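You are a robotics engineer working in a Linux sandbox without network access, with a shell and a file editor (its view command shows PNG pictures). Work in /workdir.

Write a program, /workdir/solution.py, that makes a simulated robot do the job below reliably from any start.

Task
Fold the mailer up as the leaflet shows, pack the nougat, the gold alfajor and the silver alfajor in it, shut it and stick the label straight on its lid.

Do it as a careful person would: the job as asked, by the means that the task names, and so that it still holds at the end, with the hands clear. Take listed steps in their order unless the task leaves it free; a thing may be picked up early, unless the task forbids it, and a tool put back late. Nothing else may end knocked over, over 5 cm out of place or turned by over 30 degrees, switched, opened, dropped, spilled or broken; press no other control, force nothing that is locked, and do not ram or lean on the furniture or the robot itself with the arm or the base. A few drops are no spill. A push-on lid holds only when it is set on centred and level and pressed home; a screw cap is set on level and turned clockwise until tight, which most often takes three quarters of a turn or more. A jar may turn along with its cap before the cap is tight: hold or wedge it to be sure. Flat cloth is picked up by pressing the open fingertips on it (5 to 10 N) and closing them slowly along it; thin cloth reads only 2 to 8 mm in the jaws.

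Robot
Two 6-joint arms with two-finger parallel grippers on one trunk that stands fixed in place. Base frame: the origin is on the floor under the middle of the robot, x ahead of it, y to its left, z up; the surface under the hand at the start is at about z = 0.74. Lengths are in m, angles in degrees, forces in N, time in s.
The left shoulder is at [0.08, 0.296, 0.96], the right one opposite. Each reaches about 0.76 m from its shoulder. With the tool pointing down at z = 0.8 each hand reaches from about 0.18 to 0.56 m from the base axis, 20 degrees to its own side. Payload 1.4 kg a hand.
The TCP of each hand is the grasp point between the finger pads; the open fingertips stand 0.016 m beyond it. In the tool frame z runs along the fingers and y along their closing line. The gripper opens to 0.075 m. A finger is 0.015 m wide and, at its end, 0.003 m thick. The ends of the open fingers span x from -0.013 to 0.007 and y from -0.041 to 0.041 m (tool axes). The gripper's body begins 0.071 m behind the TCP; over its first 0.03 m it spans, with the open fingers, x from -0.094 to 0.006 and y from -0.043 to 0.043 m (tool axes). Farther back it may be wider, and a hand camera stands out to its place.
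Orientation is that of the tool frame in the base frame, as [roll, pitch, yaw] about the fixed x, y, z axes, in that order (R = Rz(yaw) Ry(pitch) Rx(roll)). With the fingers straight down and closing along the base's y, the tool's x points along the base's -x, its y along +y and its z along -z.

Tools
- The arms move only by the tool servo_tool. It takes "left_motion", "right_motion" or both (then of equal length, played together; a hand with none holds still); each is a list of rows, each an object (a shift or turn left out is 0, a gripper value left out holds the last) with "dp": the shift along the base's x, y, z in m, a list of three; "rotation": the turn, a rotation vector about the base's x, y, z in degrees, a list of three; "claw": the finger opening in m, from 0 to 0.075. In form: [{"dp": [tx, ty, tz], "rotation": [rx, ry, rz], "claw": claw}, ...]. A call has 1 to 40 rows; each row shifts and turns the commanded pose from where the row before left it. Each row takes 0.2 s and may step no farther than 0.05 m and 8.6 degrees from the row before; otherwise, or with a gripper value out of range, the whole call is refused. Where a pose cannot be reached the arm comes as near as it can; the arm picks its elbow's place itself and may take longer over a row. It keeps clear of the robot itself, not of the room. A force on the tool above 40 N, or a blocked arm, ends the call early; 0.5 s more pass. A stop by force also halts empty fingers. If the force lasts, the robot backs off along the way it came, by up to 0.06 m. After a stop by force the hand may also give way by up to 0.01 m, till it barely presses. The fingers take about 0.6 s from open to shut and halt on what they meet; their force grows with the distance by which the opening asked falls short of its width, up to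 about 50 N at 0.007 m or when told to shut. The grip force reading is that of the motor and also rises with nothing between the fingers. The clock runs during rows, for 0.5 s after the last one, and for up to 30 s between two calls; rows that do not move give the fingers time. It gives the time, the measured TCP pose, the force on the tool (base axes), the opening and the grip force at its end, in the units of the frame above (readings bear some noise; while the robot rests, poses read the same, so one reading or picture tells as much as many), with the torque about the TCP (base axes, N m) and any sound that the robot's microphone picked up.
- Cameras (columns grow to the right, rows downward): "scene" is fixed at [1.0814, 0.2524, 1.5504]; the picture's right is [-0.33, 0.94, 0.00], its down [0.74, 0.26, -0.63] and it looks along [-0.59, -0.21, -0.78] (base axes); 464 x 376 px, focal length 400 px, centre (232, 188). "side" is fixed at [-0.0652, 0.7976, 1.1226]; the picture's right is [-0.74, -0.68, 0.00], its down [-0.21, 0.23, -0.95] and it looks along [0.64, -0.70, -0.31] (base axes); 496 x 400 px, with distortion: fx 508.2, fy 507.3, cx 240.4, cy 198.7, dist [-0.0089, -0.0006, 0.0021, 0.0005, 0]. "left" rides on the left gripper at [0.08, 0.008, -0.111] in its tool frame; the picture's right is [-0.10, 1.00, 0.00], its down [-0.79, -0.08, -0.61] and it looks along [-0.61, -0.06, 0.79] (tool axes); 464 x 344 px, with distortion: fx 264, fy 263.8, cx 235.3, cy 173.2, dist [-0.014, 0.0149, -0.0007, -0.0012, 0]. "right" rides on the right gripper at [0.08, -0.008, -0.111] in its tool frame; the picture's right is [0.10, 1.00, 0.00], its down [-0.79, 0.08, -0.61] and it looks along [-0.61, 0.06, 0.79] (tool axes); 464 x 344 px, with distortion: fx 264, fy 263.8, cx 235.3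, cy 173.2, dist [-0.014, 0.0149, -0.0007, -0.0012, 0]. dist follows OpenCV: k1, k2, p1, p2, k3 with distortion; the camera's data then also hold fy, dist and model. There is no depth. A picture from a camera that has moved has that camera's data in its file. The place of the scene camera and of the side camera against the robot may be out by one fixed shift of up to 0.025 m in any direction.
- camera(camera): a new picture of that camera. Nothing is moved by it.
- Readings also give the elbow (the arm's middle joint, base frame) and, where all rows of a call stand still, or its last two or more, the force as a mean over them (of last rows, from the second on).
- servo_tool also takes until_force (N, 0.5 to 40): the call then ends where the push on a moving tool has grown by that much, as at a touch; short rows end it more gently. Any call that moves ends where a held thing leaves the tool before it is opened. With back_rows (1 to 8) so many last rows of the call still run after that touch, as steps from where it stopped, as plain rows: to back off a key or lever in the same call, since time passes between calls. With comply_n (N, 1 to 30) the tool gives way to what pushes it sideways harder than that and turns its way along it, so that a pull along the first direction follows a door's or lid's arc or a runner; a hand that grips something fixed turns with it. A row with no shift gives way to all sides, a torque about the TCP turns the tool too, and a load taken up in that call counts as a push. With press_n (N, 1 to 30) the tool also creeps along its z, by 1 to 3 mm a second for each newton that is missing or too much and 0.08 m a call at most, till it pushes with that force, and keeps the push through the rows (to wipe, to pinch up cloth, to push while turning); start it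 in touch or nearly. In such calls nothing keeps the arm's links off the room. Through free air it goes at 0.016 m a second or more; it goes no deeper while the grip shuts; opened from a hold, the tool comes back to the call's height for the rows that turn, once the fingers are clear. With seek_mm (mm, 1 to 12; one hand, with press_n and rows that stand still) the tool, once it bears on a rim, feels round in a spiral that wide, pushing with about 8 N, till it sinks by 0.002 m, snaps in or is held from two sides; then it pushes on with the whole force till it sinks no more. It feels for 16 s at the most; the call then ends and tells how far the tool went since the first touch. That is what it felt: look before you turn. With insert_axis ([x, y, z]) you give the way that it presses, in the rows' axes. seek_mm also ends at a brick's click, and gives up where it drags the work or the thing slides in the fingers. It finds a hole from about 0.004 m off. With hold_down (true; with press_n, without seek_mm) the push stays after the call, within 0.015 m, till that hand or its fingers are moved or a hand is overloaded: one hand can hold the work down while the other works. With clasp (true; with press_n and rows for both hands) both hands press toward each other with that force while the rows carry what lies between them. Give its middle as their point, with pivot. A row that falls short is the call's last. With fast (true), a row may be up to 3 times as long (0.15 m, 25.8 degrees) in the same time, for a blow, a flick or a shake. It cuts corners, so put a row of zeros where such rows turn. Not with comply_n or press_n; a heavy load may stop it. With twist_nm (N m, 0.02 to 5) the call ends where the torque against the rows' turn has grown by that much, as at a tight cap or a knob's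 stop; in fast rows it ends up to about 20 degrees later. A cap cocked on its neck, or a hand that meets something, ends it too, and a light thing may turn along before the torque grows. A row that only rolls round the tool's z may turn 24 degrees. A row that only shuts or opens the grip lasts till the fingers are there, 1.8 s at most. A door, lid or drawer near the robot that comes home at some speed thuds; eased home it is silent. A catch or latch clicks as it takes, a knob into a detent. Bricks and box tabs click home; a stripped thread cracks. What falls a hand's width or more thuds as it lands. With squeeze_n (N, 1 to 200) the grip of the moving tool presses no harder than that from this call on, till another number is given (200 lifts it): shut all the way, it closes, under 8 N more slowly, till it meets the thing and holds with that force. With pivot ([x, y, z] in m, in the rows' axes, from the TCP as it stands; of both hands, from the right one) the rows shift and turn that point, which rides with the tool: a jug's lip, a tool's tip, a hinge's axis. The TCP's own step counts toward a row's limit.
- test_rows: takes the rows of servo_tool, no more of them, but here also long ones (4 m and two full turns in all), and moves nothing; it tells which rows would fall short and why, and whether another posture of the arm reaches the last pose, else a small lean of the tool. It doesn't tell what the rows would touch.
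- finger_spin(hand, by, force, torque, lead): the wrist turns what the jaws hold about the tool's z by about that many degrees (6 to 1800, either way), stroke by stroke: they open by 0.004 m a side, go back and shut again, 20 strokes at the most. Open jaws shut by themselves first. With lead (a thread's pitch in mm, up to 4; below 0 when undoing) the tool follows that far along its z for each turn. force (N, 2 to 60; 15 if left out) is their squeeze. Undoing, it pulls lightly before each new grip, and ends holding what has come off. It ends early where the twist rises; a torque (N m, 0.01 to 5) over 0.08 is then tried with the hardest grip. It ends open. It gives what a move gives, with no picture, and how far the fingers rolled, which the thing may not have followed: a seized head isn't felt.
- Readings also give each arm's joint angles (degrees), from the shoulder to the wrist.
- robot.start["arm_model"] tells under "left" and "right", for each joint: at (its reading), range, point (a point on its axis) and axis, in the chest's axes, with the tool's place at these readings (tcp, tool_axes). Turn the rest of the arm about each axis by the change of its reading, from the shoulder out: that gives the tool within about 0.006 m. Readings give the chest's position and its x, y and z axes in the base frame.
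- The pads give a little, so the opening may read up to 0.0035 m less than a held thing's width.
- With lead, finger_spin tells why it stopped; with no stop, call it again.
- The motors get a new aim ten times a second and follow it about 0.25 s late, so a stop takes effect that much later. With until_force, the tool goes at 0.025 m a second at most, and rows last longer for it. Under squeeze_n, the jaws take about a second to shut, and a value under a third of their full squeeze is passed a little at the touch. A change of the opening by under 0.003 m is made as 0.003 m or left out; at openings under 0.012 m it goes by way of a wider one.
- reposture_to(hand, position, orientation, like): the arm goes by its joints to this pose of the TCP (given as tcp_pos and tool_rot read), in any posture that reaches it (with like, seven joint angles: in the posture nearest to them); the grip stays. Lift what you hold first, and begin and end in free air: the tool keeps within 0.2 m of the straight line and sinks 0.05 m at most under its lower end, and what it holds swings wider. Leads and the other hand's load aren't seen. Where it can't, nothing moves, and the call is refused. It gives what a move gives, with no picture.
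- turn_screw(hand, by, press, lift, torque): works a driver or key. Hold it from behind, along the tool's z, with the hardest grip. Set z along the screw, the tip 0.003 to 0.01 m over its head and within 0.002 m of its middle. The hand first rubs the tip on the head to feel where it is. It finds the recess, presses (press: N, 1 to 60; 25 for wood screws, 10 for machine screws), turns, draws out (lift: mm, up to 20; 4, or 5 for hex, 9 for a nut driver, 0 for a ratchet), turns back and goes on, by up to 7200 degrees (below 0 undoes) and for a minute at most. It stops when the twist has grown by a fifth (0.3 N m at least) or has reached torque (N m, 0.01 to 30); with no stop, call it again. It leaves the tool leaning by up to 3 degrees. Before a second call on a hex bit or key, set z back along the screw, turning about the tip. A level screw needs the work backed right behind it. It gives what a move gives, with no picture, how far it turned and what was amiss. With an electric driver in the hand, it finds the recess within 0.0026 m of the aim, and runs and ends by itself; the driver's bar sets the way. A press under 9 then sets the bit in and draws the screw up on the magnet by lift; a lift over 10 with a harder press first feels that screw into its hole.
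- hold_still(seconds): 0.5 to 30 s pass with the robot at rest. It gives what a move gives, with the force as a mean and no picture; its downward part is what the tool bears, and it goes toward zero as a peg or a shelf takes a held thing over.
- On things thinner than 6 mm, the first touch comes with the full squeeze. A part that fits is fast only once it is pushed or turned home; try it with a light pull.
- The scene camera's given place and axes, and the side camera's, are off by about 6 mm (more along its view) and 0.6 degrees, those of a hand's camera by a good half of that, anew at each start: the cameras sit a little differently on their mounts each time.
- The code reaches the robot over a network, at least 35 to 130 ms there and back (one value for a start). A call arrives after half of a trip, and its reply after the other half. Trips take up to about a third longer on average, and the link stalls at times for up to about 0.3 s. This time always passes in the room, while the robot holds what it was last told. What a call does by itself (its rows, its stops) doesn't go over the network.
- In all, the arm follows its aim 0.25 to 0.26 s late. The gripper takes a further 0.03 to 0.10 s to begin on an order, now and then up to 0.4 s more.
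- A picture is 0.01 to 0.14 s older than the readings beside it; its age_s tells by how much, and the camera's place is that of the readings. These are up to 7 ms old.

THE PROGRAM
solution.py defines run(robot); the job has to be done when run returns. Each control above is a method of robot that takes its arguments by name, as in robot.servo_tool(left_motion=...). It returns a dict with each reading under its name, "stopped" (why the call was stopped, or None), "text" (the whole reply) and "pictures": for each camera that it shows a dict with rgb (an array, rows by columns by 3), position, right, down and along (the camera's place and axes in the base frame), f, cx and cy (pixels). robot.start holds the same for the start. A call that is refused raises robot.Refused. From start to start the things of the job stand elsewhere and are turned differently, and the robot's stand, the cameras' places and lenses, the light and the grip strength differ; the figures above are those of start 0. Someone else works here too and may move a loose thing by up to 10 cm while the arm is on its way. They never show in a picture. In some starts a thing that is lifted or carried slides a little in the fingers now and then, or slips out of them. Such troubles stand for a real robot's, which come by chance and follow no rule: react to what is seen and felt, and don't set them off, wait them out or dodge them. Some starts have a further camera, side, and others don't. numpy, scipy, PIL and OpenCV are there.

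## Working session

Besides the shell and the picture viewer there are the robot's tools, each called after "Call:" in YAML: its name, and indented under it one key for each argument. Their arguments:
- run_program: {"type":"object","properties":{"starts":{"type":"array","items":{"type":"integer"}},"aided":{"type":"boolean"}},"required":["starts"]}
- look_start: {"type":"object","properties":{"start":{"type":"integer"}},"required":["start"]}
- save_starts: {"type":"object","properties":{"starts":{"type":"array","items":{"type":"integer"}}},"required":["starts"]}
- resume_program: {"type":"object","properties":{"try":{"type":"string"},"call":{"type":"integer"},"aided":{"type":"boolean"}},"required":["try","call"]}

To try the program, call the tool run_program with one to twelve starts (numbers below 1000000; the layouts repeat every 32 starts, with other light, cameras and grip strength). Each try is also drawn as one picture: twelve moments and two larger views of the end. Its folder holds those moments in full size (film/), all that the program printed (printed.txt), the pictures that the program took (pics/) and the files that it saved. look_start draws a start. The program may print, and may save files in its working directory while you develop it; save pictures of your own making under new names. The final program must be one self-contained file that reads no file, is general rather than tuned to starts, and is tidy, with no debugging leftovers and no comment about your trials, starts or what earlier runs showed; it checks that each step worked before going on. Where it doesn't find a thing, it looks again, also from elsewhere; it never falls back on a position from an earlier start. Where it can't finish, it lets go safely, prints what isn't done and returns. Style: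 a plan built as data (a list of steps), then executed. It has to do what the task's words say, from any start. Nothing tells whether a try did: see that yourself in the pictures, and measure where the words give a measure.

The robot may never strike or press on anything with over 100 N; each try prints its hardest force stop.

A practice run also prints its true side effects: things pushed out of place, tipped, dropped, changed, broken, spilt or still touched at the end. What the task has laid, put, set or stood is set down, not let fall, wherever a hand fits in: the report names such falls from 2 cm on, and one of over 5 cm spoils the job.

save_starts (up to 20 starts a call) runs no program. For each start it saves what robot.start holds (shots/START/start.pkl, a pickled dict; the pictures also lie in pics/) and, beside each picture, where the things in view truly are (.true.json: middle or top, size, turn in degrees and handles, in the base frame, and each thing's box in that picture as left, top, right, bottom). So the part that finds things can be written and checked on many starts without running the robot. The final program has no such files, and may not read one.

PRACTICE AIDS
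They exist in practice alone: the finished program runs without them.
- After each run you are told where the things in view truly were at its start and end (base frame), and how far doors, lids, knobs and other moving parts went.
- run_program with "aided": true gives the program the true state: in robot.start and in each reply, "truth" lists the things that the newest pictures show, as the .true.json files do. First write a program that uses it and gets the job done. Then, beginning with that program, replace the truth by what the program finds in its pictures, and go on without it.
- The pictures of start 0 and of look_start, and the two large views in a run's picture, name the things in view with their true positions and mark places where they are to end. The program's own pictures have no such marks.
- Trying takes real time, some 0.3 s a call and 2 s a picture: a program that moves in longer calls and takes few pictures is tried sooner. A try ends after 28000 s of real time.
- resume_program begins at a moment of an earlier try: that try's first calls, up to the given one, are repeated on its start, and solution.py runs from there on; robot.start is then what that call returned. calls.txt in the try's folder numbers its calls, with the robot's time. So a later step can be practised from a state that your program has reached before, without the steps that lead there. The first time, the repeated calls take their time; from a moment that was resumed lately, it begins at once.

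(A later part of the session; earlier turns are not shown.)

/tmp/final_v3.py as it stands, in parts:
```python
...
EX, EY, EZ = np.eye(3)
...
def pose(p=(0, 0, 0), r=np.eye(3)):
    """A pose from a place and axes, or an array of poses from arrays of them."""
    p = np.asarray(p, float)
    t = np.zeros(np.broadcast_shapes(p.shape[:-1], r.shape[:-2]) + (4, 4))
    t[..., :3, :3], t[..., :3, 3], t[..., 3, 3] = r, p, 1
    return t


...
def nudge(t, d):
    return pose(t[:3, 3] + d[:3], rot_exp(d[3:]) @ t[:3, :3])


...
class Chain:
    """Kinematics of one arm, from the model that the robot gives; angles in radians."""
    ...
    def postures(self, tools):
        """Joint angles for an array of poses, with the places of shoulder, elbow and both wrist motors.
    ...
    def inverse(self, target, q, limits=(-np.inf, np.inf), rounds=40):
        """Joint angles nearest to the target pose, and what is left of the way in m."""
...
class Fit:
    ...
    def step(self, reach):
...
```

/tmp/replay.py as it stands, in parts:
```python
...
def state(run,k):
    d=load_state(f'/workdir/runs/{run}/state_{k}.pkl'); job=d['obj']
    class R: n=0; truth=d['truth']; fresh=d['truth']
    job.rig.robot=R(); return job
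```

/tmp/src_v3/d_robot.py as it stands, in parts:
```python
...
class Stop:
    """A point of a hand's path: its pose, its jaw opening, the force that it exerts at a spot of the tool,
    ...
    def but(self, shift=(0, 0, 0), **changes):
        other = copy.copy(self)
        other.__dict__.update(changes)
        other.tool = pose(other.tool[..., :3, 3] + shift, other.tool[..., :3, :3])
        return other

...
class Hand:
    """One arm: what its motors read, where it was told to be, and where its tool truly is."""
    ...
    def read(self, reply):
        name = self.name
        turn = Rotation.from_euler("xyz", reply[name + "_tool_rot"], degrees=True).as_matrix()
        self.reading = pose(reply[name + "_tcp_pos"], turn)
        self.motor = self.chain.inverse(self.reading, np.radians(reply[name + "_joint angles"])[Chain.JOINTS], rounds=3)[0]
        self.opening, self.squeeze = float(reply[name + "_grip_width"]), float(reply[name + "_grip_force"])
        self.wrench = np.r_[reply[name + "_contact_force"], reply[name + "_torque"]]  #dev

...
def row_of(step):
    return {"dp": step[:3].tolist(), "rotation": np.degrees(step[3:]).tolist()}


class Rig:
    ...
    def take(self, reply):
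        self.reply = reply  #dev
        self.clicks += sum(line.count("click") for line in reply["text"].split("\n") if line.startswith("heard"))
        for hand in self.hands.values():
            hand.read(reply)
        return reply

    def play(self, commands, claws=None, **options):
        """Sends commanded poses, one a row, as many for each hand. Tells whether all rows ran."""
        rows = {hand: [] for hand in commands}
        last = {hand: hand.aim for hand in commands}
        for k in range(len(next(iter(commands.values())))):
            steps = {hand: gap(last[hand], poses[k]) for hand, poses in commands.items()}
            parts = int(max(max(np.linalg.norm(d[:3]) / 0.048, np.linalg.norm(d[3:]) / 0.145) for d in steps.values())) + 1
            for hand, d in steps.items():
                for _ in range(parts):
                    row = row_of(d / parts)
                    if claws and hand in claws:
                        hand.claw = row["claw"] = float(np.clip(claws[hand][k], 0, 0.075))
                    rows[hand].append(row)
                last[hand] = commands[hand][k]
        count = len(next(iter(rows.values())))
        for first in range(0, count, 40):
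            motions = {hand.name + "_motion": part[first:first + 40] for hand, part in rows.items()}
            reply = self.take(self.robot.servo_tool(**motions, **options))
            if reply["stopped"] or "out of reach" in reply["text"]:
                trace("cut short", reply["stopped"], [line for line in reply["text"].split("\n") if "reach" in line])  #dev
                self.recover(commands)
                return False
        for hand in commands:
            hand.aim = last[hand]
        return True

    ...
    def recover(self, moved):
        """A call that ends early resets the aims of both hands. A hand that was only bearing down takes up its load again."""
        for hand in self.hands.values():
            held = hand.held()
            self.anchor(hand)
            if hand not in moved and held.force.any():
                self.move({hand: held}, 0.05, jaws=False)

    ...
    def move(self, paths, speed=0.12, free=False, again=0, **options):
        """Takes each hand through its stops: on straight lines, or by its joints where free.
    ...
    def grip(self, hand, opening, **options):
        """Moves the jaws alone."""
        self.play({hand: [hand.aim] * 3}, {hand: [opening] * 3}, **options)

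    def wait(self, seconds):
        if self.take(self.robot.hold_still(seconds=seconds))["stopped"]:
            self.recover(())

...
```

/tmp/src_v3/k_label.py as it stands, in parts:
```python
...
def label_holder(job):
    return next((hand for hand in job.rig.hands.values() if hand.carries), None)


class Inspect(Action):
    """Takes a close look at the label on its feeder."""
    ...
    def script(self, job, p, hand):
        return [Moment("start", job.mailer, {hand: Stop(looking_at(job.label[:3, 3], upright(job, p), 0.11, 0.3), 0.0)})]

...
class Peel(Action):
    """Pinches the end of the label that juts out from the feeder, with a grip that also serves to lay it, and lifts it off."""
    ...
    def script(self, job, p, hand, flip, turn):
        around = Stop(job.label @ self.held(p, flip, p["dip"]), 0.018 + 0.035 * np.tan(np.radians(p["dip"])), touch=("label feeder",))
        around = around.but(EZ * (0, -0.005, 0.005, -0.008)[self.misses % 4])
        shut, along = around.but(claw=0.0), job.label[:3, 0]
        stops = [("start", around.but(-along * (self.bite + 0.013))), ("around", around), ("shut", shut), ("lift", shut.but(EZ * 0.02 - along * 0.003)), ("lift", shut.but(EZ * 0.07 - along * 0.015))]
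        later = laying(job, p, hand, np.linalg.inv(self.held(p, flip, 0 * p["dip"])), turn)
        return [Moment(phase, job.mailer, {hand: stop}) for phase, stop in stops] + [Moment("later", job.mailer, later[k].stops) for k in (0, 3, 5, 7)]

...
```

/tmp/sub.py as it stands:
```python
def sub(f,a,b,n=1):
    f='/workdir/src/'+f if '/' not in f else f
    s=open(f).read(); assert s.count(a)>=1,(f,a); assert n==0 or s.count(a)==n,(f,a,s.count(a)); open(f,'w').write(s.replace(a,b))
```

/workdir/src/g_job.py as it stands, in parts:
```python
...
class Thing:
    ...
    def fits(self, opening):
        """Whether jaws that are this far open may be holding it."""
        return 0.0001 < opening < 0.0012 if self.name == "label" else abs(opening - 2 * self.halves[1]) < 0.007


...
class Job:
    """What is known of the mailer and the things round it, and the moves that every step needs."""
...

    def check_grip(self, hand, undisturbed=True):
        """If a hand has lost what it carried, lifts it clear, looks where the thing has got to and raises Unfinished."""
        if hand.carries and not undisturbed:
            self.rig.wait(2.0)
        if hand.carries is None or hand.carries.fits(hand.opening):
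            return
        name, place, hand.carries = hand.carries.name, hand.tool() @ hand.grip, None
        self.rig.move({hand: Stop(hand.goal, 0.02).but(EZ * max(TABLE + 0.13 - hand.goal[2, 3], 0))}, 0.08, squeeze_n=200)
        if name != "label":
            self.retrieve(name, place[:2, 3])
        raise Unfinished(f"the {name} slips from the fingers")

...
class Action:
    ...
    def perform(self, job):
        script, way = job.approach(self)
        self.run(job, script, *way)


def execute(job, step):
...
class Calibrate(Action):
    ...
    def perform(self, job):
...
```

View /workdir/v/a.png

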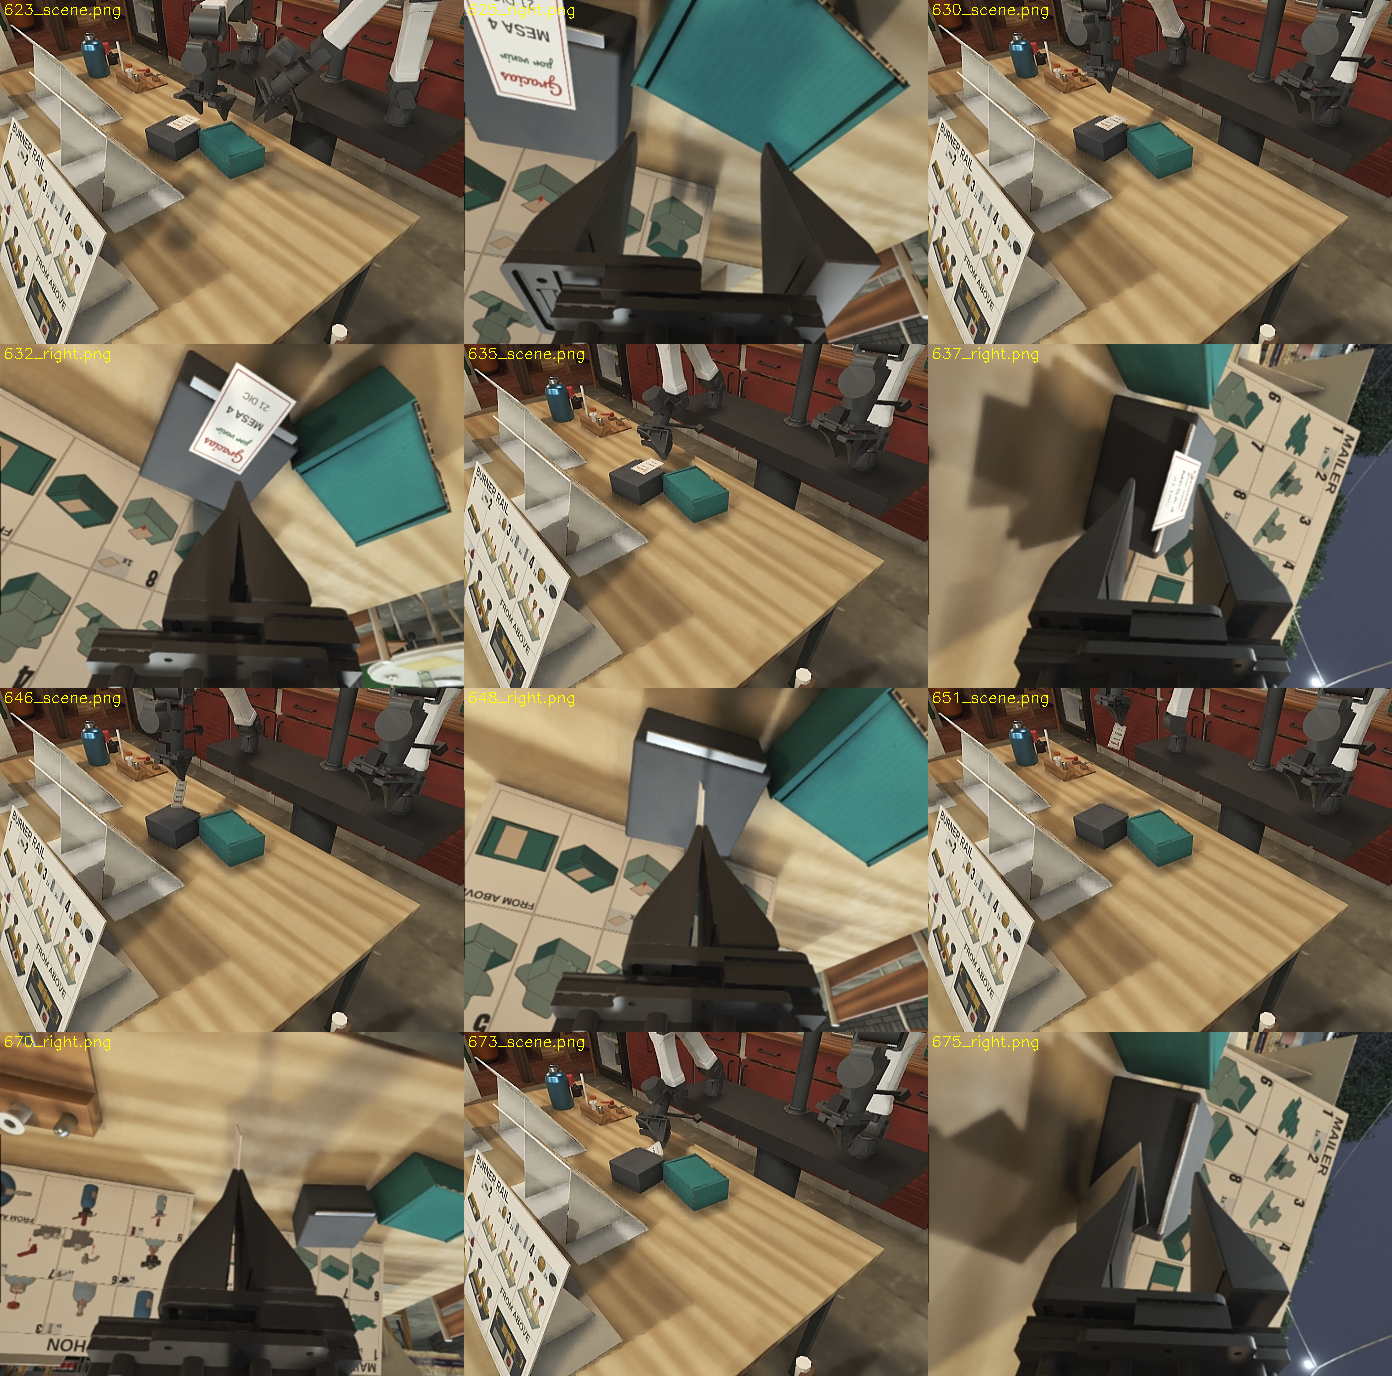

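```bash
cd /workdir; python3 - <<'E'
import glob,re,collections
c=collections.Counter(); rows=[]
for f in sorted(glob.glob('runs/*/log.txt')):
    t=open(f,errors='ignore').read()
    for m in re.finditer(r'STEP \d+ Peel(.*?)(?=STEP|\Z)',t,re.S):
        o=re.findall(r'  opening (\S+)',m[1])
        if o: rows.append((f.split('/')[1],o)); c.update(o)
print(c); print([r for r in rows if len(r[1])>1]); print(len(rows))
E
grep -n "def seek" -A22 src/g_job.py | head -5; grep -n "label" src/c_wares.py; f=$(grep -l "STEP 52" runs/07[5-8]*/log.txt | head -1); grep -A28 "STEP 50" $f | cut -c1-200; grep -l "STEP 52" runs/07[5-9]*/log.txt runs/08*/log.txt | tr '\n' ' '
```

```text
Counter({'0.0003': 28, '0.0002': 12, '0.0': 10, '0.0004': 6, '0.0008': 2, '0.0001': 2, '0.0025': 1, '0.0007': 1})
[('078_start275', ['0.0', '0.0003']), ('078_start277', ['0.0001', '0.0003']), ('079_start19', ['0.0', '0.0025', '0.0003']), ('079_start87', ['0.0', '0.0', '0.0', '0.0']), ('080_start151', ['0.0', '0.0001', '0.0003'])]
53
54:    def seek(self, name, views, near=None):
55-        """Takes the place of the label or a thing from these views. Tells whether they show it.
56-        Near a known place a thing may lie on any ground, since shade and glare change the table's colour from close by."""
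57-        look, known = LOOKS[name], {**self.solids((name,)), **solids_of(self.mailer)}
58-        middle, halves = (TABLE_MIDDLE, (0.33, 0.54)) if near is None else (near, (0.13, 0.13))
17:LOOKS = {"label": Look(vec(LABEL_LENGTH, LABEL_WIDTH, 0) / 2, rectangle(LABEL_LENGTH, LABEL_WIDTH), 0.075, "white", "white", "dark", range(-60, 61, 12)),
STEP 50 Peel
PLAN Peel label ['right', 1, 0] cost 1.00 worst 0.22 1 aim=15.6 dip=22.9 v=0.00386 slope=19.2 heading=-16.7 pitch=13.5 roll=-6.55 call 642
   [643 test_rows] every row is in reach
  look [(312, 328), (277, 286), (0, 0)] err 0.1 0.3 -0.2 f 95/? lid 87/92 Llidw 88/? Rt 85/82 Ri 91/97 Rlidw 89/89
  opening 0.0002
  lift    r off[1 3 5] F[-1.9 -1.1 0.3] lid92 Ri97 Rlidw89 Rt82 flap88 labe[0.497, -0.277, 0.88] M[0.431, 0.013, 0.741] -1
== saved 51 call 652 sim 1344 real 2475 {'camera': [240, 185, 240, 0], 'servo_tool': [335, 1014, 0, 1159], 'test_rows': [49, 164, 0, 0], 'hold_still': [26, 240, 0, 184], 'reposture_to': [2, 2, 0, 2]}
STEP 51 Stick
PLAN Stick label ['right', 0] cost 0.52 worst 0.19 1 slope=18.4 heading=-11 pitch=11.6 roll=-12.9 call 652
   [653 test_rows] every row is in reach
   [655 test_rows] every row is in reach
  look [(252, 306), (89, 142), (143, 163)] err 0.7 -0.1 -0.5 f 95/89 lid 88/92 Lfe 86/? Llidw 88/? Rt 85/82 Ri 91/97 Rlidw 89/89
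  seek label 0.47 [ 0.43  -0.004] 3 err [-1.  0.] 3
  near    r off[1 1 4] F[-0.5 -0.5 0.3] l off[-2 -2 -3] F[-0.1 0.6 0.9] lid92 Ri97 Rlidw89 Rt82 flap88 labe[0.438, -0.007, 0.843] M[0.431, 0.013, 0.741] -1
  lay     r off[0 1 4] F[ 1.2 0.7 -0.5] lid92 Ri97 Rlidw89 Rt82 flap88 labe[0.438, -0.007, 0.831] M[0.431, 0.013, 0.741] -1
  press   l off[-3 1 0] F[ 0.5 -0.1 -6.2] lid92 Ri97 Rlidw89 Rt82 flap88 labe[0.437, -0.007, 0.829] M[0.431, 0.013, 0.741] -1
  loose   r off[0 3 5] F[ 0.1 -0.5 0. ] lid92 Ri97 Rlidw89 Rt82 flap88 labe[0.439, -0.007, 0.832] M[0.431, 0.013, 0.741] -1
  out     r off[1 1 4] F[-1.9 -1.5 0.9] lid92 Ri97 Rlidw89 Rt82 flap88 labe[0.433, -0.006, 0.818] M[0.432, 0.013, 0.741] -1
  leave   l off[ 1 2 -2] F[-0.3 -0.1 0.1] lid92 Ri97 Rlidw89 Rt82 flap88 labe[0.433, -0.006, 0.814] M[0.432, 0.013, 0.741] -1
== saved 52 call 672 sim 1378 real 2530 {'camera': [246, 190, 246, 0], 'servo_tool': [346, 1047, 0, 1191], 'test_rows': [51, 169, 0, 0], 'hold_still': [27, 242, 0, 186], 'reposture_to': [2, 2, 0, 2]}
STEP 52 Smooth
PLAN Smooth label ['left'] cost 0.01 worst 0.00 1 heading=-104 pitch=11.8 roll=5.58 call 672
   [673 test_rows] every row is in reach
   [675 test_rows] every row is in reach
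  look [(278, 304), (149, 162), (223, 260)] err -0.3 -0.2 -0.4 f 96/89 lid 87/92 Lfe 86/? Llidw 88/89 Rt 85/82 Ri 91/97 Rlidw 89/89
  seek label 0.85 [ 0.432 -0.012] -5 err [ 1. -5.] -1
  dab     l off[ 1 3 -1] F[-0.7 0.8 -1.6] lid92 Ri97 Rlidw89 Rt82 flap88 labe[0.433, -0.006, 0.814] M[0.432, 0.013, 0.741] -1
== saved 53 call 686 sim 1438 real 2597 {'camera': [252, 194, 252, 0], 'servo_tool': [352, 1082, 0, 1251], 'test_rows': [53, 175, 0, 0], 'hold_still': [27, 242, 0, 186], 'reposture_to': [2, 2, 0, 2]}
   [687 test_rows] every row is in reach
runs/075_start193/log.txt runs/075_start194/log.txt runs/075_start197/log.txt runs/075_start202/log.txt runs/076_start198/log.txt runs/076_start201/log.txt runs/076_start222/log.txt runs/076_start229/log.txt runs/076_start251/log.txt runs/076_start255/log.txt runs/078_start256/log.txt runs/078_start258/log.txt runs/078_start259/log.txt runs/078_start262/log.txt runs/078_start267/log.txt runs/078_start269/log.txt runs/078_start275/log.txt runs/078_start277/log.txt runs/078_start286/log.txt runs/078_start287/log.txt runs/082_start1020/log.txt runs/083_start1020/log.txt runs/083_start1024/log.txt runs/083_start1025/log.txt runs/083_start1026/log.txt runs/083_start1028/log.txt runs/083_start1029/log.txt runs/083_start1030/log.txt runs/083_start1031/log.txt runs/083_start1032/log.txt runs/083_start1033/log.txt runs/083_start1034/log.txt 
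```

```bash
cd /workdir; sed -n 1,149p src/c_wares.py; cat go.sh; sed -n 1,60p devhead.py | cut -c1-220
```

```text
# ---------------------------------------------------------------- finding the other things

TABLE = 0.74
LABEL_LENGTH, LABEL_WIDTH = 0.085, 0.055
TABLE_MIDDLE, TABLE_HALVES = vec(0.5, 0, TABLE), vec(0.42, 0.62)


def rectangle(length, width):
    return np.array([(1, 1), (-1, 1), (-1, -1), (1, -1)]) * (length / 2, width / 2)


DISC = np.array([(math.cos(a), math.sin(a)) for a in np.radians(range(0, 360, 10))])
# Each thing's half sizes, the outline and height of its top, the tints of its middle, its rim and its ground, and the turns that it may have.
Look = namedtuple("Look", "halves outline top middle rim ground turns")
LOOKS = {"label": Look(vec(LABEL_LENGTH, LABEL_WIDTH, 0) / 2, rectangle(LABEL_LENGTH, LABEL_WIDTH), 0.075, "white", "white", "dark", range(-60, 61, 12)),
         "nougat": Look(vec(0.0425, 0.02, 0.008), rectangle(0.085, 0.04), 0.016, "red", "red", "bare", range(-90, 90, 15)),
         "gold alfajor": Look(vec(0.0275, 0.0275, 0.009), DISC * 0.025, 0.018, "grey", "yellow", "bare", (0,)),
         "silver alfajor": Look(vec(0.0275, 0.0275, 0.009), DISC * 0.025, 0.018, "grey", "grey", "bare", (0,))}


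def ramp(value, low, high):
    return np.clip((value - low) / (high - low), 0, 1)


class Patch:
    """A piece of a plane as a view shows it from straight above."""

    def __init__(self, view, frame, halves, cell):
        self.frame, self.cell = frame, cell
        self.grid = np.stack(np.meshgrid(*(np.arange(-n, n + 1) * cell for n in np.round(np.asarray(halves) / cell)), [0.0], indexing="ij"), -1)[:, :, 0]
        pixels, depth = view.project(apply(frame, self.grid.reshape(-1, 3)))
        pixels = pixels.reshape(*self.grid.shape[:2], 2)
        self.seen = view.within(pixels, 2) & (depth.reshape(pixels.shape[:2]) > 0.05) & (sample(view.hidden, pixels) == 0)
        self.colour, self.teal = np.log(sample(view.rgb, pixels) + 8), sample(view.teal, pixels)

    def tints(self, wood):
        """How much of each tint every cell shows, from 0 to 1, given the table's colour in this view."""
        red, green, blue = np.moveaxis(cv2.GaussianBlur(self.colour, (0, 0), 0.7) - wood, -1, 0)
        plain, purple, light = 1 - ramp(self.teal, 0.3, 0.6), red + blue - 2 * green, ramp(green, -0.9, -0.5)
        grey, bright = ramp(blue - red, 0.1, 0.28) * plain, ramp(green, -0.28, -0.08)
        timber = (1 - ramp(np.abs(blue - red), 0.12, 0.22)) * (1 - ramp(np.abs(purple), 0.15, 0.25)) * light
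        tints = {"grey": grey, "white": grey * bright, "yellow": ramp(green - blue, 0.08, 0.3), "red": np.maximum(ramp(purple, 0.2, 0.5), 0.6 * grey * bright),
                 "bare": np.maximum(timber, 1 - plain), "dark": grey * (1 - bright), "any": 1.0}
        return {name: (tint * self.seen).astype(np.float32) for name, tint in tints.items()}

    def edges(self):
        """The edges' strength, times the cosine and the sine of twice their direction."""
        smooth = cv2.GaussianBlur(self.colour, (0, 0), 0.8)
        gx, gy = (cv2.Sobel(smooth, cv2.CV_32F, *d) / (8000 * self.cell) for d in ((0, 1), (1, 0)))
        doubled = ((gx + 1j * gy) ** 2).sum(-1)
        doubled *= self.seen * ramp(np.abs(doubled) ** 0.25, 0.1, 0.5) / (np.abs(doubled) + 1e-9)
        return doubled.real.astype(np.float32), doubled.imag.astype(np.float32)


def wood_colour(view):
    """The logarithm of the table's colour in a view."""
    patch = Patch(view, pose(TABLE_MIDDLE), (0.22, 0.45), 0.008)
    colours = patch.colour[patch.seen & (patch.teal < 0.2)]
    if len(colours) < 50:
        return np.log(vec(200, 160, 105))
    colours = colours[colours[:, 1] >= np.percentile(colours[:, 1], 85) - 0.5]
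    return np.median(colours[colours[:, 2] - colours[:, 0] <= np.percentile(colours[:, 2] - colours[:, 0], 65)], 0)


def stencils(outline, turn, foot, cell):
    """Weights over a thing's middle, its rim, its surroundings and its edges. Foot is where its base shows beside its top."""
    half = int(np.abs(outline).max() * 1.3 / cell + (np.linalg.norm(foot) + 0.014) / cell) + 2
    top = outline @ rot(EZ, turn)[:2, :2].T
    hull = cv2.convexHull(np.float32(np.vstack([top, top + foot])))[:, 0]
    fine = 4 * (2 * half + 1)

    def filled(polygon):
        image = np.zeros((fine, fine), np.uint8)
        cv2.fillConvexPoly(image, np.round((polygon[:, ::-1] / cell * 4 + fine / 2 - 0.5) * 8).astype(np.int32), 255, shift=3)
        return cv2.resize(image, (2 * half + 1,) * 2, interpolation=cv2.INTER_AREA) / np.float32(255)

    middle, face, whole = filled(top * 0.72), filled(top), filled(hull)
    beyond = cv2.distanceTransform(np.uint8(whole < 0.5), cv2.DIST_L2, 3) * cell
    areas = [middle, face - middle, np.float32((beyond > 0.003 + cell) & (beyond < 0.012 + 2 * cell))]
    slopes = [cv2.Sobel(area, cv2.CV_32F, 0, 1) + 1j * cv2.Sobel(area, cv2.CV_32F, 1, 0) for area in [face, whole] + [middle, middle] * (len(outline) > 4)]
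    lines = sum(slope ** 2 / (np.abs(slope) + 1e-9) for slope in slopes) / sum(np.abs(slope).sum() for slope in slopes)
    return [area / area.sum() for area in areas] + [np.float32(lines.real), np.float32(lines.imag)]


def likeness(view, look, frame, halves, cell, turns, solid=False):
    """How much each cell of a plane looks like the middle of a thing's top, from 0 to 1, for each turn; and how much of such a top shows."""
    patch = Patch(view, frame, halves, cell)
    tints, sight = patch.tints(wood_colour(view)), apply(inv(frame), view.pose[:3, 3])
    seen, scores = np.float32(patch.seen), []
    if not seen.any():
        return np.zeros((len(turns), *seen.shape)), seen, patch.grid

    def summed(layer, weight):
        return cv2.filter2D(layer, -1, weight, borderType=cv2.BORDER_CONSTANT)

    edges = patch.edges()
    for turn in turns:
        middle, rim, around, *lines = stencils(look.outline, turn, np.clip(solid * 2 * look.halves[2] * sight[:2] / sight[2], -0.03, 0.03), cell)
        colour = np.minimum(summed(tints[look.middle], middle), 1.3 * summed(tints[look.rim], rim)) - 0.7 * summed(tints[look.rim] + (1 - seen) / 2, around)
        outline = sum(summed(*pair) for pair in zip(edges, lines))
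        scores.append(np.sqrt(np.maximum(colour, 0) * np.maximum(outline, 0)) * ramp(summed(tints[look.ground] + (1 - seen) / 3, around), 0.15, 0.5))
    return np.array(scores), ramp(summed(seen, (middle + rim) / 2), 0.75, 0.95), patch.grid


def spot(views, look, frame, halves):
    """Where on the plane of a frame, within these half sizes, the views agree on the top of a thing: how well, and its frame there."""
    total, count = 0, 0.3
    for view in views:
        scores, shown, grid = likeness(view, look, frame, np.add(halves, 0.06), 0.004, look.turns)
        total, count = total + shown * maximum_filter(scores, (1, 5, 5)), count + shown
    merit = uniform_filter(total / count * (np.abs(grid[..., :2]) <= halves).all(-1), (1, 3, 3))
    turn, *cell = np.unravel_index(merit.argmax(), merit.shape)
    frame = frame @ pose(grid[tuple(cell)], rot(EZ, look.turns[turn]))
    shifts, weights, total, count = [np.zeros(6)], [1e-6], 0, 0.2
    for view in views:
        found = frame
        for turns in ((-9, -6, -3, 0, 3, 6, 9), (-2, -1, 0, 1, 2)) if len(look.turns) > 1 else ((0,),):
            scores, shown, grid = likeness(view, look, found, (0.09, 0.09), 0.001, turns, True)
            scores *= np.linalg.norm(grid, axis=-1) < 0.022
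            turn, *cell = np.unravel_index(scores.argmax(), scores.shape)
            found, shown = found @ pose(grid[tuple(cell)], rot(EZ, turns[turn])), shown[90, 90]
            if scores.max() < 0.2:
                break
        nearness = np.linalg.norm(view.pose[:3, 3] - frame[:3, 3]) ** -1
        total, count = total + shown * scores.max(), count + shown
        shifts.append(gap(frame, found))
        weights.append((shown + 0.01) * (scores.max() * nearness) ** 4)
    return float(total / count), nudge(frame, np.average(shifts, 0, weights))


def best_corner(gains, cell, towards):
    """The corner of the quarter of the table's plane, reaching toward these signs, that holds the greatest gains."""
    sums = gains[::-towards[0], ::-towards[1]].cumsum(0).cumsum(1)[::-towards[0], ::-towards[1]]
    return TABLE_MIDDLE[:2] + (np.array(np.unravel_index(sums.argmax(), sums.shape)) - np.array(sums.shape) // 2) * cell


def find_bounds(views, cell=0.005):
    """The table's near left corner, and that of the leaflet, behind which no view shows bare table."""
    patches = [Patch(view, pose(TABLE_MIDDLE), TABLE_HALVES, cell) for view in views]
    x, y, _ = np.moveaxis(patches[0].grid + TABLE_MIDDLE, -1, 0)
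    # A camera that is nearer than the edge takes the table's front face for a part of its top.
    trust = [patch.seen * np.where((x < view.pose[0, 3] + 0.01) | (x > 0.4), 1, 0.2) for view, patch in zip(views, patches)]
    seen = np.sum(trust, 0)
    share = sum(weight * patch.tints(wood_colour(view))["bare"] for weight, view, patch in zip(trust, views, patches)) / np.maximum(seen, 0.1)
    table = best_corner((share - 0.6) * np.minimum(seen, 2) * ((x < 0.42) | (y > 0.2)) * (y > -0.45), cell, (1, -1))
    leaflet = best_corner((0.45 - share) * np.minimum(seen, 3) * (x > 0.56) * (y > -0.4) * (y < table[1] - 0.1), cell, (1, -1))
    return table, leaflet
#!/bin/bash
# go.sh UNTIL [RUN STATE] : build the driver
cd /workdir
if [ -z "$2" ]; then echo "FROM=None; UNTIL=$1" > /tmp/cfg.py; else echo "FROM=('$2','$3'); UNTIL=$1" > /tmp/cfg.py; grep -H "== saved $3 " runs/$2_start*/log.txt; fi
echo "$EXTRA" >> /tmp/cfg.py
./build.sh exp/steps.py /tmp/cfg.py exp/drive.py

# ---- development only
import pickle, os, time, json
np.set_printoptions(precision=4, suppress=True, linewidth=200)
T0 = time.time(); SPENT={'t':0}
LOG=None
def trace(*a):
    print(*a, flush=True, file=LOG)
class Counted:
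    """robot proxy which counts the calls"""
    def __init__(self, robot, n=0):
        self.r, self.n, self.start, self.Refused, self.truth, self.sounds = robot, n, robot.start, robot.Refused, {}, []
        self.note(robot.start)
    def note(self, rep):
        for t in rep.get('truth', []) or []: self.truth[t['name']] = t
        self.fresh = {t['name']: t for t in rep.get('truth', []) or []}
    def __getattr__(self, k):
        if k.startswith('__'): raise AttributeError(k)
        def f(**kw):
            t=time.time(); rep = getattr(self.r, k)(**kw); self.n += 1; self.note(rep); e=SPENT.setdefault(k,[0,0,0,0]); e[0]+=1; e[1]+=time.time()-t; e[2]+=len(rep.get('pictures') or {}); e[3]+=rep.get('time',0) and rep
            for line in rep['text'].split('\n'):
                if not line.startswith(('time', 'left_', 'right_', 'chest', 'left joints', 'right joints', 'taken', 'truth', 'stops so far')) and k != 'camera':
                    trace('   [%d %s] %s' % (self.n, k, line[:220]))
            return rep
        return f
def save(obj, tag):
    while os.path.exists('state_%s.pkl' % tag): tag += 'x'
    rig = obj if isinstance(obj, Rig) else obj.rig
    r = rig.robot; rig.robot = None
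    d = {'obj': obj, 'n': r.n, 'truth': r.truth}
    import copyreg, io
    class P(pickle.Pickler):
        def reducer_override(self, o):
            if type(o).__name__ in DEVCLASSES and not isinstance(o, type):
                return (getattr, (_Ref(type(o).__name__), 'blank'), o.__dict__)
            if isinstance(o, _Ref): return (__import__('operator').itemgetter(0), ([o],))
            return NotImplemented
        def persistent_id(self, o):
            return o.name if isinstance(o, _Ref) else None
    P(open('state_%s.pkl' % tag, 'wb')).dump(d); rig.robot = r
    trace('== saved', tag, 'call', r.n, 'sim %.0f' % rig.reply['time'], 'real %.0f' % (time.time() - T0), {k:np.round(v).astype(int).tolist() for k,v in SPENT.items() if k!='t'})
DEVCLASSES = ('Rig', 'Hand', 'Chain', 'Mailer', 'View', 'Job', 'Thing', 'Fit')
class _Ref:
    def __init__(self, name): self.name = name
    @property
    def blank(self): c = globals()[self.name]; return c.__new__(c)
def load_state(path):
    class U(pickle.Unpickler):
        def persistent_load(self, name): return _Ref(name)
    return U(open(path, 'rb')).load()
def load(robot, path):
    d = load_state(path); obj = d['obj']; rig = obj if isinstance(obj, Rig) else obj.rig
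    rig.robot = Counted(robot, d['n']); rig.robot.truth = {**d['truth'], **rig.robot.truth}
    return obj
def short(n):
    return ''.join({'left':'L','right':'R','front':'f','back':'b','outer':'o','inner':'i','top':'t','ear':'e','wall':'','lid':'lid','wing':'w','tuck':'','flap':'flap','mailer':''}.get(w,w) for w in n.split())
WATCH=[]
def angles(rig):
    T=rig.robot.fresh; m=T.get('mailer')
    return ' '.join('%s%.0f'%(short(k),t['now']) for k,t in sorted(T.items()) if 'now' in t and abs(t['now'])>=0.5 and (abs(t['now']-90)>2.5 or 'lid' in k or 'flap' in k))+''.join(' %s%s'%(k[:4],t['centre']) for k,t in T
```

```bash
cd /workdir; for r in 078_start277 080_start151 078_start275; do echo "== $r"; grep -A16 "STEP 51 Peel" runs/$r/log.txt | grep -v test_rows | cut -c1-190; done; echo; cat runs/0[6-8]*/log.txt | grep -o "^  opening 0.000[0-9]*\|^  opening 0.0$\|^  keep 0.0[0 ][0-9]* " | sort | uniq -c; grep -h "take(self.robot.camera\|take(robot.camera\|robot.camera(.*_tcp_pos" runs/*/solution.py exp/*.py | sort | uniq -c | head -5; grep -n "def parked" -A6 src/*.py; grep -n "fits(" src/*.py
```

```text
== 078_start277
STEP 51 Peel
PLAN Peel label ['right', 1, 0] cost 1.35 worst 0.38 1 aim=25.2 dip=23.5 v=-0.00407 slope=20.1 heading=1.51 pitch=18.9 roll=-14.4 call 671
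  look [(299, 313), (259, 269), (0, 0)] err -0.1 0.9 0.7 f 95/? lid 86/92 Llidw 87/? Rlidw 89/89
  opening 0.0001
PLAN Inspect  ['right'] cost 0.00 worst 0.00 1 heading=41.3 pitch=10.1 roll=-0.139 call 682
  seek label 0.81 [ 0.509 -0.206] -7 err [5. 1.] 0
PLAN Peel label ['right', 1, 0] cost 1.24 worst 0.25 1 aim=25.9 dip=23.3 v=0.00392 slope=20.2 heading=-2.85 pitch=12.9 roll=-19.7 call 687
  look [(300, 313), (262, 271), (0, 0)] err -0.2 1.0 0.6 f 97/? lid 86/92 Llidw 87/? Rlidw 89/89
  opening 0.0003
  lift    r off[ 0 -1 2] F[ 1.8 1.5 -0.7] lid92 Rlidw89 flap88 labe[0.477, -0.213, 0.871] M[0.419, 0.011, 0.741] -6
STEP 52 Stick
PLAN Stick label ['right', 0] cost 0.80 worst 0.24 1 slope=20.3 heading=-3.9 pitch=9.01 roll=-10.9 call 696
== 080_start151
== 078_start275
STEP 51 Peel
PLAN Peel label ['left', 1, 0] cost 2.94 worst 0.63 5 aim=-29.2 dip=29.8 v=0.00409 slope=21.4 heading=19.3 pitch=12.7 roll=17.3 call 683
  look [(369, 385), (0, 0), (80, 109)] err -0.5 1.1 0.6 b 97/91 lid 87/92 Lfe 86/? Llidw 89/? Rt 84/89 Rlidw 89/89
  opening 0.0
   [696 servo_tool] left hand out of reach, approached as far as the arm can: row 6 (row 6: the arm would meet the robot's body; short by 0.005 m and 0.0 degrees)
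cut short None ["left hand out of reach, approached as far as the arm can: row 6 (row 6: the arm would meet the robot's body; short by 0.005 m and 0.0 degrees)"]
PLAN Inspect  ['right'] cost 0.00 worst 0.00 1 heading=64.9 pitch=9.99 roll=0.0205 call 698
  seek label 0.80 [ 0.42  -0.237] 3 err [-5. -4.] -1
PLAN Peel label ['right', -1, 0] cost 2.14 worst 0.53 2 aim=-13.8 dip=25.8 v=0.0044 slope=19.4 heading=18.4 pitch=10 roll=-3.16 call 705
  look [(392, 413), (247, 268), (15, 15)] err 0.1 1.7 0.3 lid 87/92 Lfe 86/? Llidw 89/? Rt 84/89 Rlidw 89/89
  opening 0.0003
  lift    r off[0 2 1] F[ 1.8 -0.1 -0.1] lid92 Rlidw89 flap88 labe[0.4, -0.237, 0.869] M[0.398, 0.01, 0.741] -11

      1   keep 0.0087 
      5   keep 0.0088 
      4   keep 0.0089 
     47   keep 0.009 
      6   keep 0.0091 
      7   keep 0.0092 
      3   keep 0.0093 
      6   keep 0.0094 
     10   keep 0.0095 
      1   keep 0.0096 
     19   opening 0.0
      2   opening 0.0001
     12   opening 0.0002
     29   opening 0.0003
      6   opening 0.0004
      1   opening 0.0007
      2   opening 0.0008
src/e_calib.py:28:def parked(hand):
src/e_calib.py-29-    return Stop(pose((0.27, hand.side * 0.36, 0.99), facing(-hand.side * 10, 12)))
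src/e_calib.py-30-
src/e_calib.py-31-
src/e_calib.py-32-# Where the left hand goes to look over the table, the right one opposite: x, y, z, heading, pitch, roll.
src/e_calib.py-33-LOOKOUTS = [(0.31, 0.19, 1.05, 80, -10, -15), (0.45, 0.22, 1.08, -50, 15, 20), (0.36, 0.37, 1.06, -70, -10, 20),
src/e_calib.py-34-            (0.37, 0.47, 1.08, -60, 0, 20), (0.31, 0.49, 1.05, -60, 0, 15)]
src/g_job.py:12:    def fits(self, opening):
src/g_job.py:95:        if hand.carries is None or hand.carries.fits(hand.opening):
src/i_pack.py:130:        if thing.fits(hand.opening) and not job.play(script, "lift", 0.08, jaws=False):
src/i_pack.py:132:        if thing.fits(hand.opening):
src/k_label.py:107:        if label.fits(hand.opening):
src/k_label.py:109:        if label.fits(hand.opening):
```

```bash
cd /workdir; python3 - <<'E'
exec(open('/tmp/sub.py').read())
sub('g_job.py','return 0.0001 < opening < 0.0012 if','return 0.00007 < opening < 0.0012 if')
sub('g_job.py','''    def check_grip(self, hand, undisturbed=True):''','''    def holds(self, hand, thing):
        """Whether the jaws have a thing between them. The label is hardly thicker than the noise, so a doubtful reading is repeated."""
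        openings = [hand.opening]
        for _ in range(6 * (thing.name == "label" and hand.opening < 0.00015)):
            self.rig.wait(0.5)
            openings.append(hand.opening)
        return thing.fits(np.mean(openings))

    def check_grip(self, hand, undisturbed=True):''')
sub('g_job.py','if hand.carries is None or hand.carries.fits(hand.opening):','if hand.carries is None or self.holds(hand, hand.carries):')
sub('k_label.py','''        if label.fits(hand.opening):
            job.play(script, "lift", 0.04, jaws=False)
        if label.fits(hand.opening):
            hand.carries, hand.grip = label, pose(grip[:3, 3] * (1, 0, 1), grip[:3, :3])
            job.fixtures.pop("label", None)
        else:
            rig.grip(hand, around.claw)
            rig.move({hand: script[0].stops[hand]}, 0.04)
            self.bite, self.misses = self.bite + 0.002, self.misses + 1
            Inspect().perform(job)
''','''        pinched = job.holds(hand, label)
        if pinched:
            job.play(script, "lift", 0.04, jaws=False)
        if pinched and job.holds(hand, label) or self.withdraw(job, script, hand, label):
            hand.carries, hand.grip = label, pose(grip[:3, 3] * (1, 0, 1), grip[:3, :3])
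            job.fixtures.pop("label", None)
        else:
            self.bite, self.misses = self.bite + 0.002, self.misses + 1
            Inspect().perform(job)

    def withdraw(self, job, script, hand, label):
        """Draws the open fingers back after a miss and shuts them. Tells whether the label sticks to one of them and has come along."""
        rig, start = job.rig, script[0].stops[hand]
        rig.grip(hand, start.claw)
        rig.move({hand: start}, 0.04)
        rig.move({hand: Stop(hand.goal, 0.0)}, 0.02, rest=5)
        rig.move({hand: Stop(hand.goal).but(EZ * 0.07)}, 0.04, jaws=False)
        return job.holds(hand, label)
''')
sub('d_robot.py','''            reply = self.take(self.robot.servo_tool(**motions, **options))
            if reply["stopped"] or "out of reach" in reply["text"]:
                trace("cut short", reply["stopped"], [line for line in reply["text"].split("\\n") if "reach" in line])  #dev
                self.recover(commands)
''','''            if not self.send(**motions, **options):
                self.recover(commands)
''')
sub('d_robot.py','''    def play(self, commands, claws=None, **options):''','''    def send(self, **arguments):
        """Makes one call of rows. Tells whether it ran to its end. One that the controller breaks off leaves no readings, so they are taken anew."""
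        try:
            reply = self.take(self.robot.servo_tool(**arguments))
        except self.robot.Refused:
            self.take(self.robot.hold_still(seconds=1.0))
            return False
        return not reply["stopped"] and "out of reach" not in reply["text"]

    def play(self, commands, claws=None, **options):''')
E
cat > /tmp/mock.py <<'E'
exec(open('/tmp/replay.py').read())
def trace(*a): pass
for n in 'show_plan show_move show_find tie_truth report'.split(): globals()[n]=lambda *a,**k:None
class Mock:
    class Refused(Exception): pass
    def __init__(s,job,shut,fail=()):
        s.job,s.shut,s.fail,s.n,s.log=job,list(shut),fail,0,[]; s.P={n:h.aim.copy() for n,h in job.rig.hands.items()}; s.c={n:h.claw for n,h in job.rig.hands.items()}
    def rep(s):
        r={'stopped':None,'text':'','pictures':{}}
        for name,h in s.job.rig.hands.items():
            P=s.P[name]; j=np.zeros(7); j[Chain.JOINTS]=np.degrees(h.chain.inverse(P,h.chain.postures(P)[0])[0]); w=s.c[name]
            if w==0 and name=='right' and s.armed: w=s.shut.pop(0) if len(s.shut)>1 else s.shut[0]
            r.update({name+'_tcp_pos':P[:3,3],name+'_tool_rot':Rotation.from_matrix(P[:3,:3]).as_euler('xyz',degrees=True),name+'_joint angles':j,name+'_grip_width':w,name+'_grip_force':0,name+'_contact_force':np.zeros(3),name+'_torque':np.zeros(3)})
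        return r
    armed=False
    def servo_tool(s,**k):
        s.n+=1; s.log.append('s')
        for name in s.P:
            for row in k.get(name+'_motion',()):
                s.P[name]=nudge(s.P[name],np.r_[row['dp'],np.radians(row['rotation'])]); s.c[name]=row.get('claw',s.c[name])
        if s.c['right']>0.01: s.armed=True
        if s.n in s.fail: s.log.append('X'); raise s.Refused('broke')
        return s.rep()
    def hold_still(s,**k): s.log.append('h'); return s.rep()
    def reposture_to(s,**k): s.log.append('r'); return s.rep()
    def test_rows(s,**k): s.log.append('t'); return {'text':''}
Job.look=lambda *a,**k:None
Job.find=lambda self,n: self.rig.robot.log.append('F')
Hand.learn=lambda *a:None
for shut,fail in (([0.0003],()),([0.0001,0.0003],()),([0.0]*7+[0.0003],()),([0.0]*16+[0.0003],()),([0.0003],(1,))):
    job=state('083_start1024',51); job.mishaps=0; job.rig.robot=m=Mock(job,shut,fail); step=Peel()
    execute(job,step); print(''.join(m.log),step.misses,label_holder(job).name,label_holder(job).grip[:3,3].round(3))
E
time python3 /tmp/mock.py 2>&1 | tail -12; ./final.sh; diff solution.py /tmp/final_v3.py | grep -c .
```

```text
Traceback (most recent call last):
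  File "/tmp/mock.py", line 31, in <module>
    job=state('083_start1024',51); job.mishaps=0; job.rig.robot=m=Mock(job,shut,fail); step=Peel()
  File "<string>", line 16, in state
  File "<string>", line 50, in load_state
FileNotFoundError: [Errno 2] No such file or directory: '/workdir/runs/083_start1024/state_51.pkl'
undefined set()
unused []
unread attrs []
2962 lines False
54
real	0m0.847s
user	0m0.790s
sys	0m0.086s
```

```bash
cd /workdir; f=$(ls runs/08*/state_51.pkl runs/07[5-9]*/state_51.pkl 2>/dev/null | tail -3); echo $f; r=$(ls runs/078*/state_51.pkl | head -1 | cut -d/ -f2); grep "STEP 5[012]" runs/$r/log.txt; sed -i "s/083_start1024/$r/" /tmp/mock.py; time python3 /tmp/mock.py 2>&1 | tail -12
```

```text
runs/076_start251/state_51.pkl
Traceback (most recent call last):
  File "/tmp/mock.py", line 31, in <module>
    job=state('',51); job.mishaps=0; job.rig.robot=m=Mock(job,shut,fail); step=Peel()
  File "<string>", line 16, in state
  File "<string>", line 50, in load_state
FileNotFoundError: [Errno 2] No such file or directory: '/workdir/runs//state_51.pkl'
ls: cannot access 'runs/078*/state_51.pkl': No such file or directory
grep: runs//log.txt: No such file or directory

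real	0m0.635s
user	0m0.776s
sys	0m0.045s
```

```bash
cd /workdir; grep "STEP 5[012]" runs/076_start251/log.txt; ls runs/076_start251/*.pkl | tr '\n' ' '; ls runs/0[78]*/state_4[6-9]*.pkl runs/0[78]*/state_5*.pkl | tail -12; sed -i "s/state('',51)/state('076_start251',50)/" /tmp/mock.py; time python3 /tmp/mock.py 2>&1 | tail -12
```

```text
STEP 50 Peel
STEP 51 Stick
STEP 52 Smooth
runs/076_start251/state_16.pkl runs/076_start251/state_2.pkl runs/076_start251/state_22.pkl runs/076_start251/state_30.pkl runs/076_start251/state_31.pkl runs/076_start251/state_32.pkl runs/076_start251/state_33.pkl runs/076_start251/state_34.pkl runs/076_start251/state_35.pkl runs/076_start251/state_36.pkl runs/076_start251/state_37.pkl runs/076_start251/state_38.pkl runs/076_start251/state_39.pkl runs/076_start251/state_40.pkl runs/076_start251/state_41.pkl runs/076_start251/state_42.pkl runs/076_start251/state_51.pkl runs/076_start251/state_52.pkl runs/076_start251/state_53.pkl runs/076_start251/state_rl.pkl runs/076_start251/state_rr.pkl runs/085_start1027/state_5.pkl
runs/085_start1031/state_5.pkl
runs/085_start131/state_5.pkl
runs/085_start163/state_5.pkl
runs/085_start195/state_5.pkl
runs/085_start198/state_5.pkl
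runs/085_start222/state_5.pkl
runs/085_start277/state_5.pkl
runs/085_start3/state_5.pkl
runs/085_start35/state_5.pkl
runs/085_start67/state_5.pkl
runs/085_start99/state_5.pkl
Traceback (most recent call last):
  File "/tmp/mock.py", line 31, in <module>
    job=state('076_start251',50); job.mishaps=0; job.rig.robot=m=Mock(job,shut,fail); step=Peel()
  File "<string>", line 16, in state
  File "<string>", line 50, in load_state
FileNotFoundError: [Errno 2] No such file or directory: '/workdir/runs/076_start251/state_50.pkl'
ls: cannot access 'runs/0[78]*/state_4[6-9]*.pkl': No such file or directory

real	0m0.559s
user	0m0.711s
sys	0m0.040s
```

```bash
cd /workdir; python3 - <<'E'
s=open('/tmp/mock.py').read()
s=s.replace("state('076_start251',50); job.mishaps=0;","state('076_start251',53); job.mishaps=0; job.fixtures['label']=(job.label,LOOKS['label'].halves+0.002)\n    for h in job.rig.hands.values(): h.carries=None; h.claw=0.0\n   ")
open('/tmp/mock.py','w').write(s)
E
time python3 /tmp/mock.py 2>&1 | tail -12
```

```text
tstssssss 0 right [-0.002 -0.     0.051]
tstssssshhhhhhs 0 right [-0.006 -0.     0.049]
tstssssshhhhhhssss 0 right [-0.021 -0.     0.046]
tstssssshhhhhhsssshhhhhhtsFtssssss 1 right [-0.013 -0.     0.045]
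tsXhrrtstssssss 0 right [-0.014 -0.     0.047]
real	0m9.626s
user	0m9.133s
sys	0m0.592s
```

```bash
cd /workdir; cp solution.py /tmp/final_v4.py; rm -rf /tmp/src_v4; cp -r src /tmp/src_v4; grep -c "trace\|#dev\|show_" solution.py; python3 -c "import solution" && echo ok
```

```text
1
ok
```

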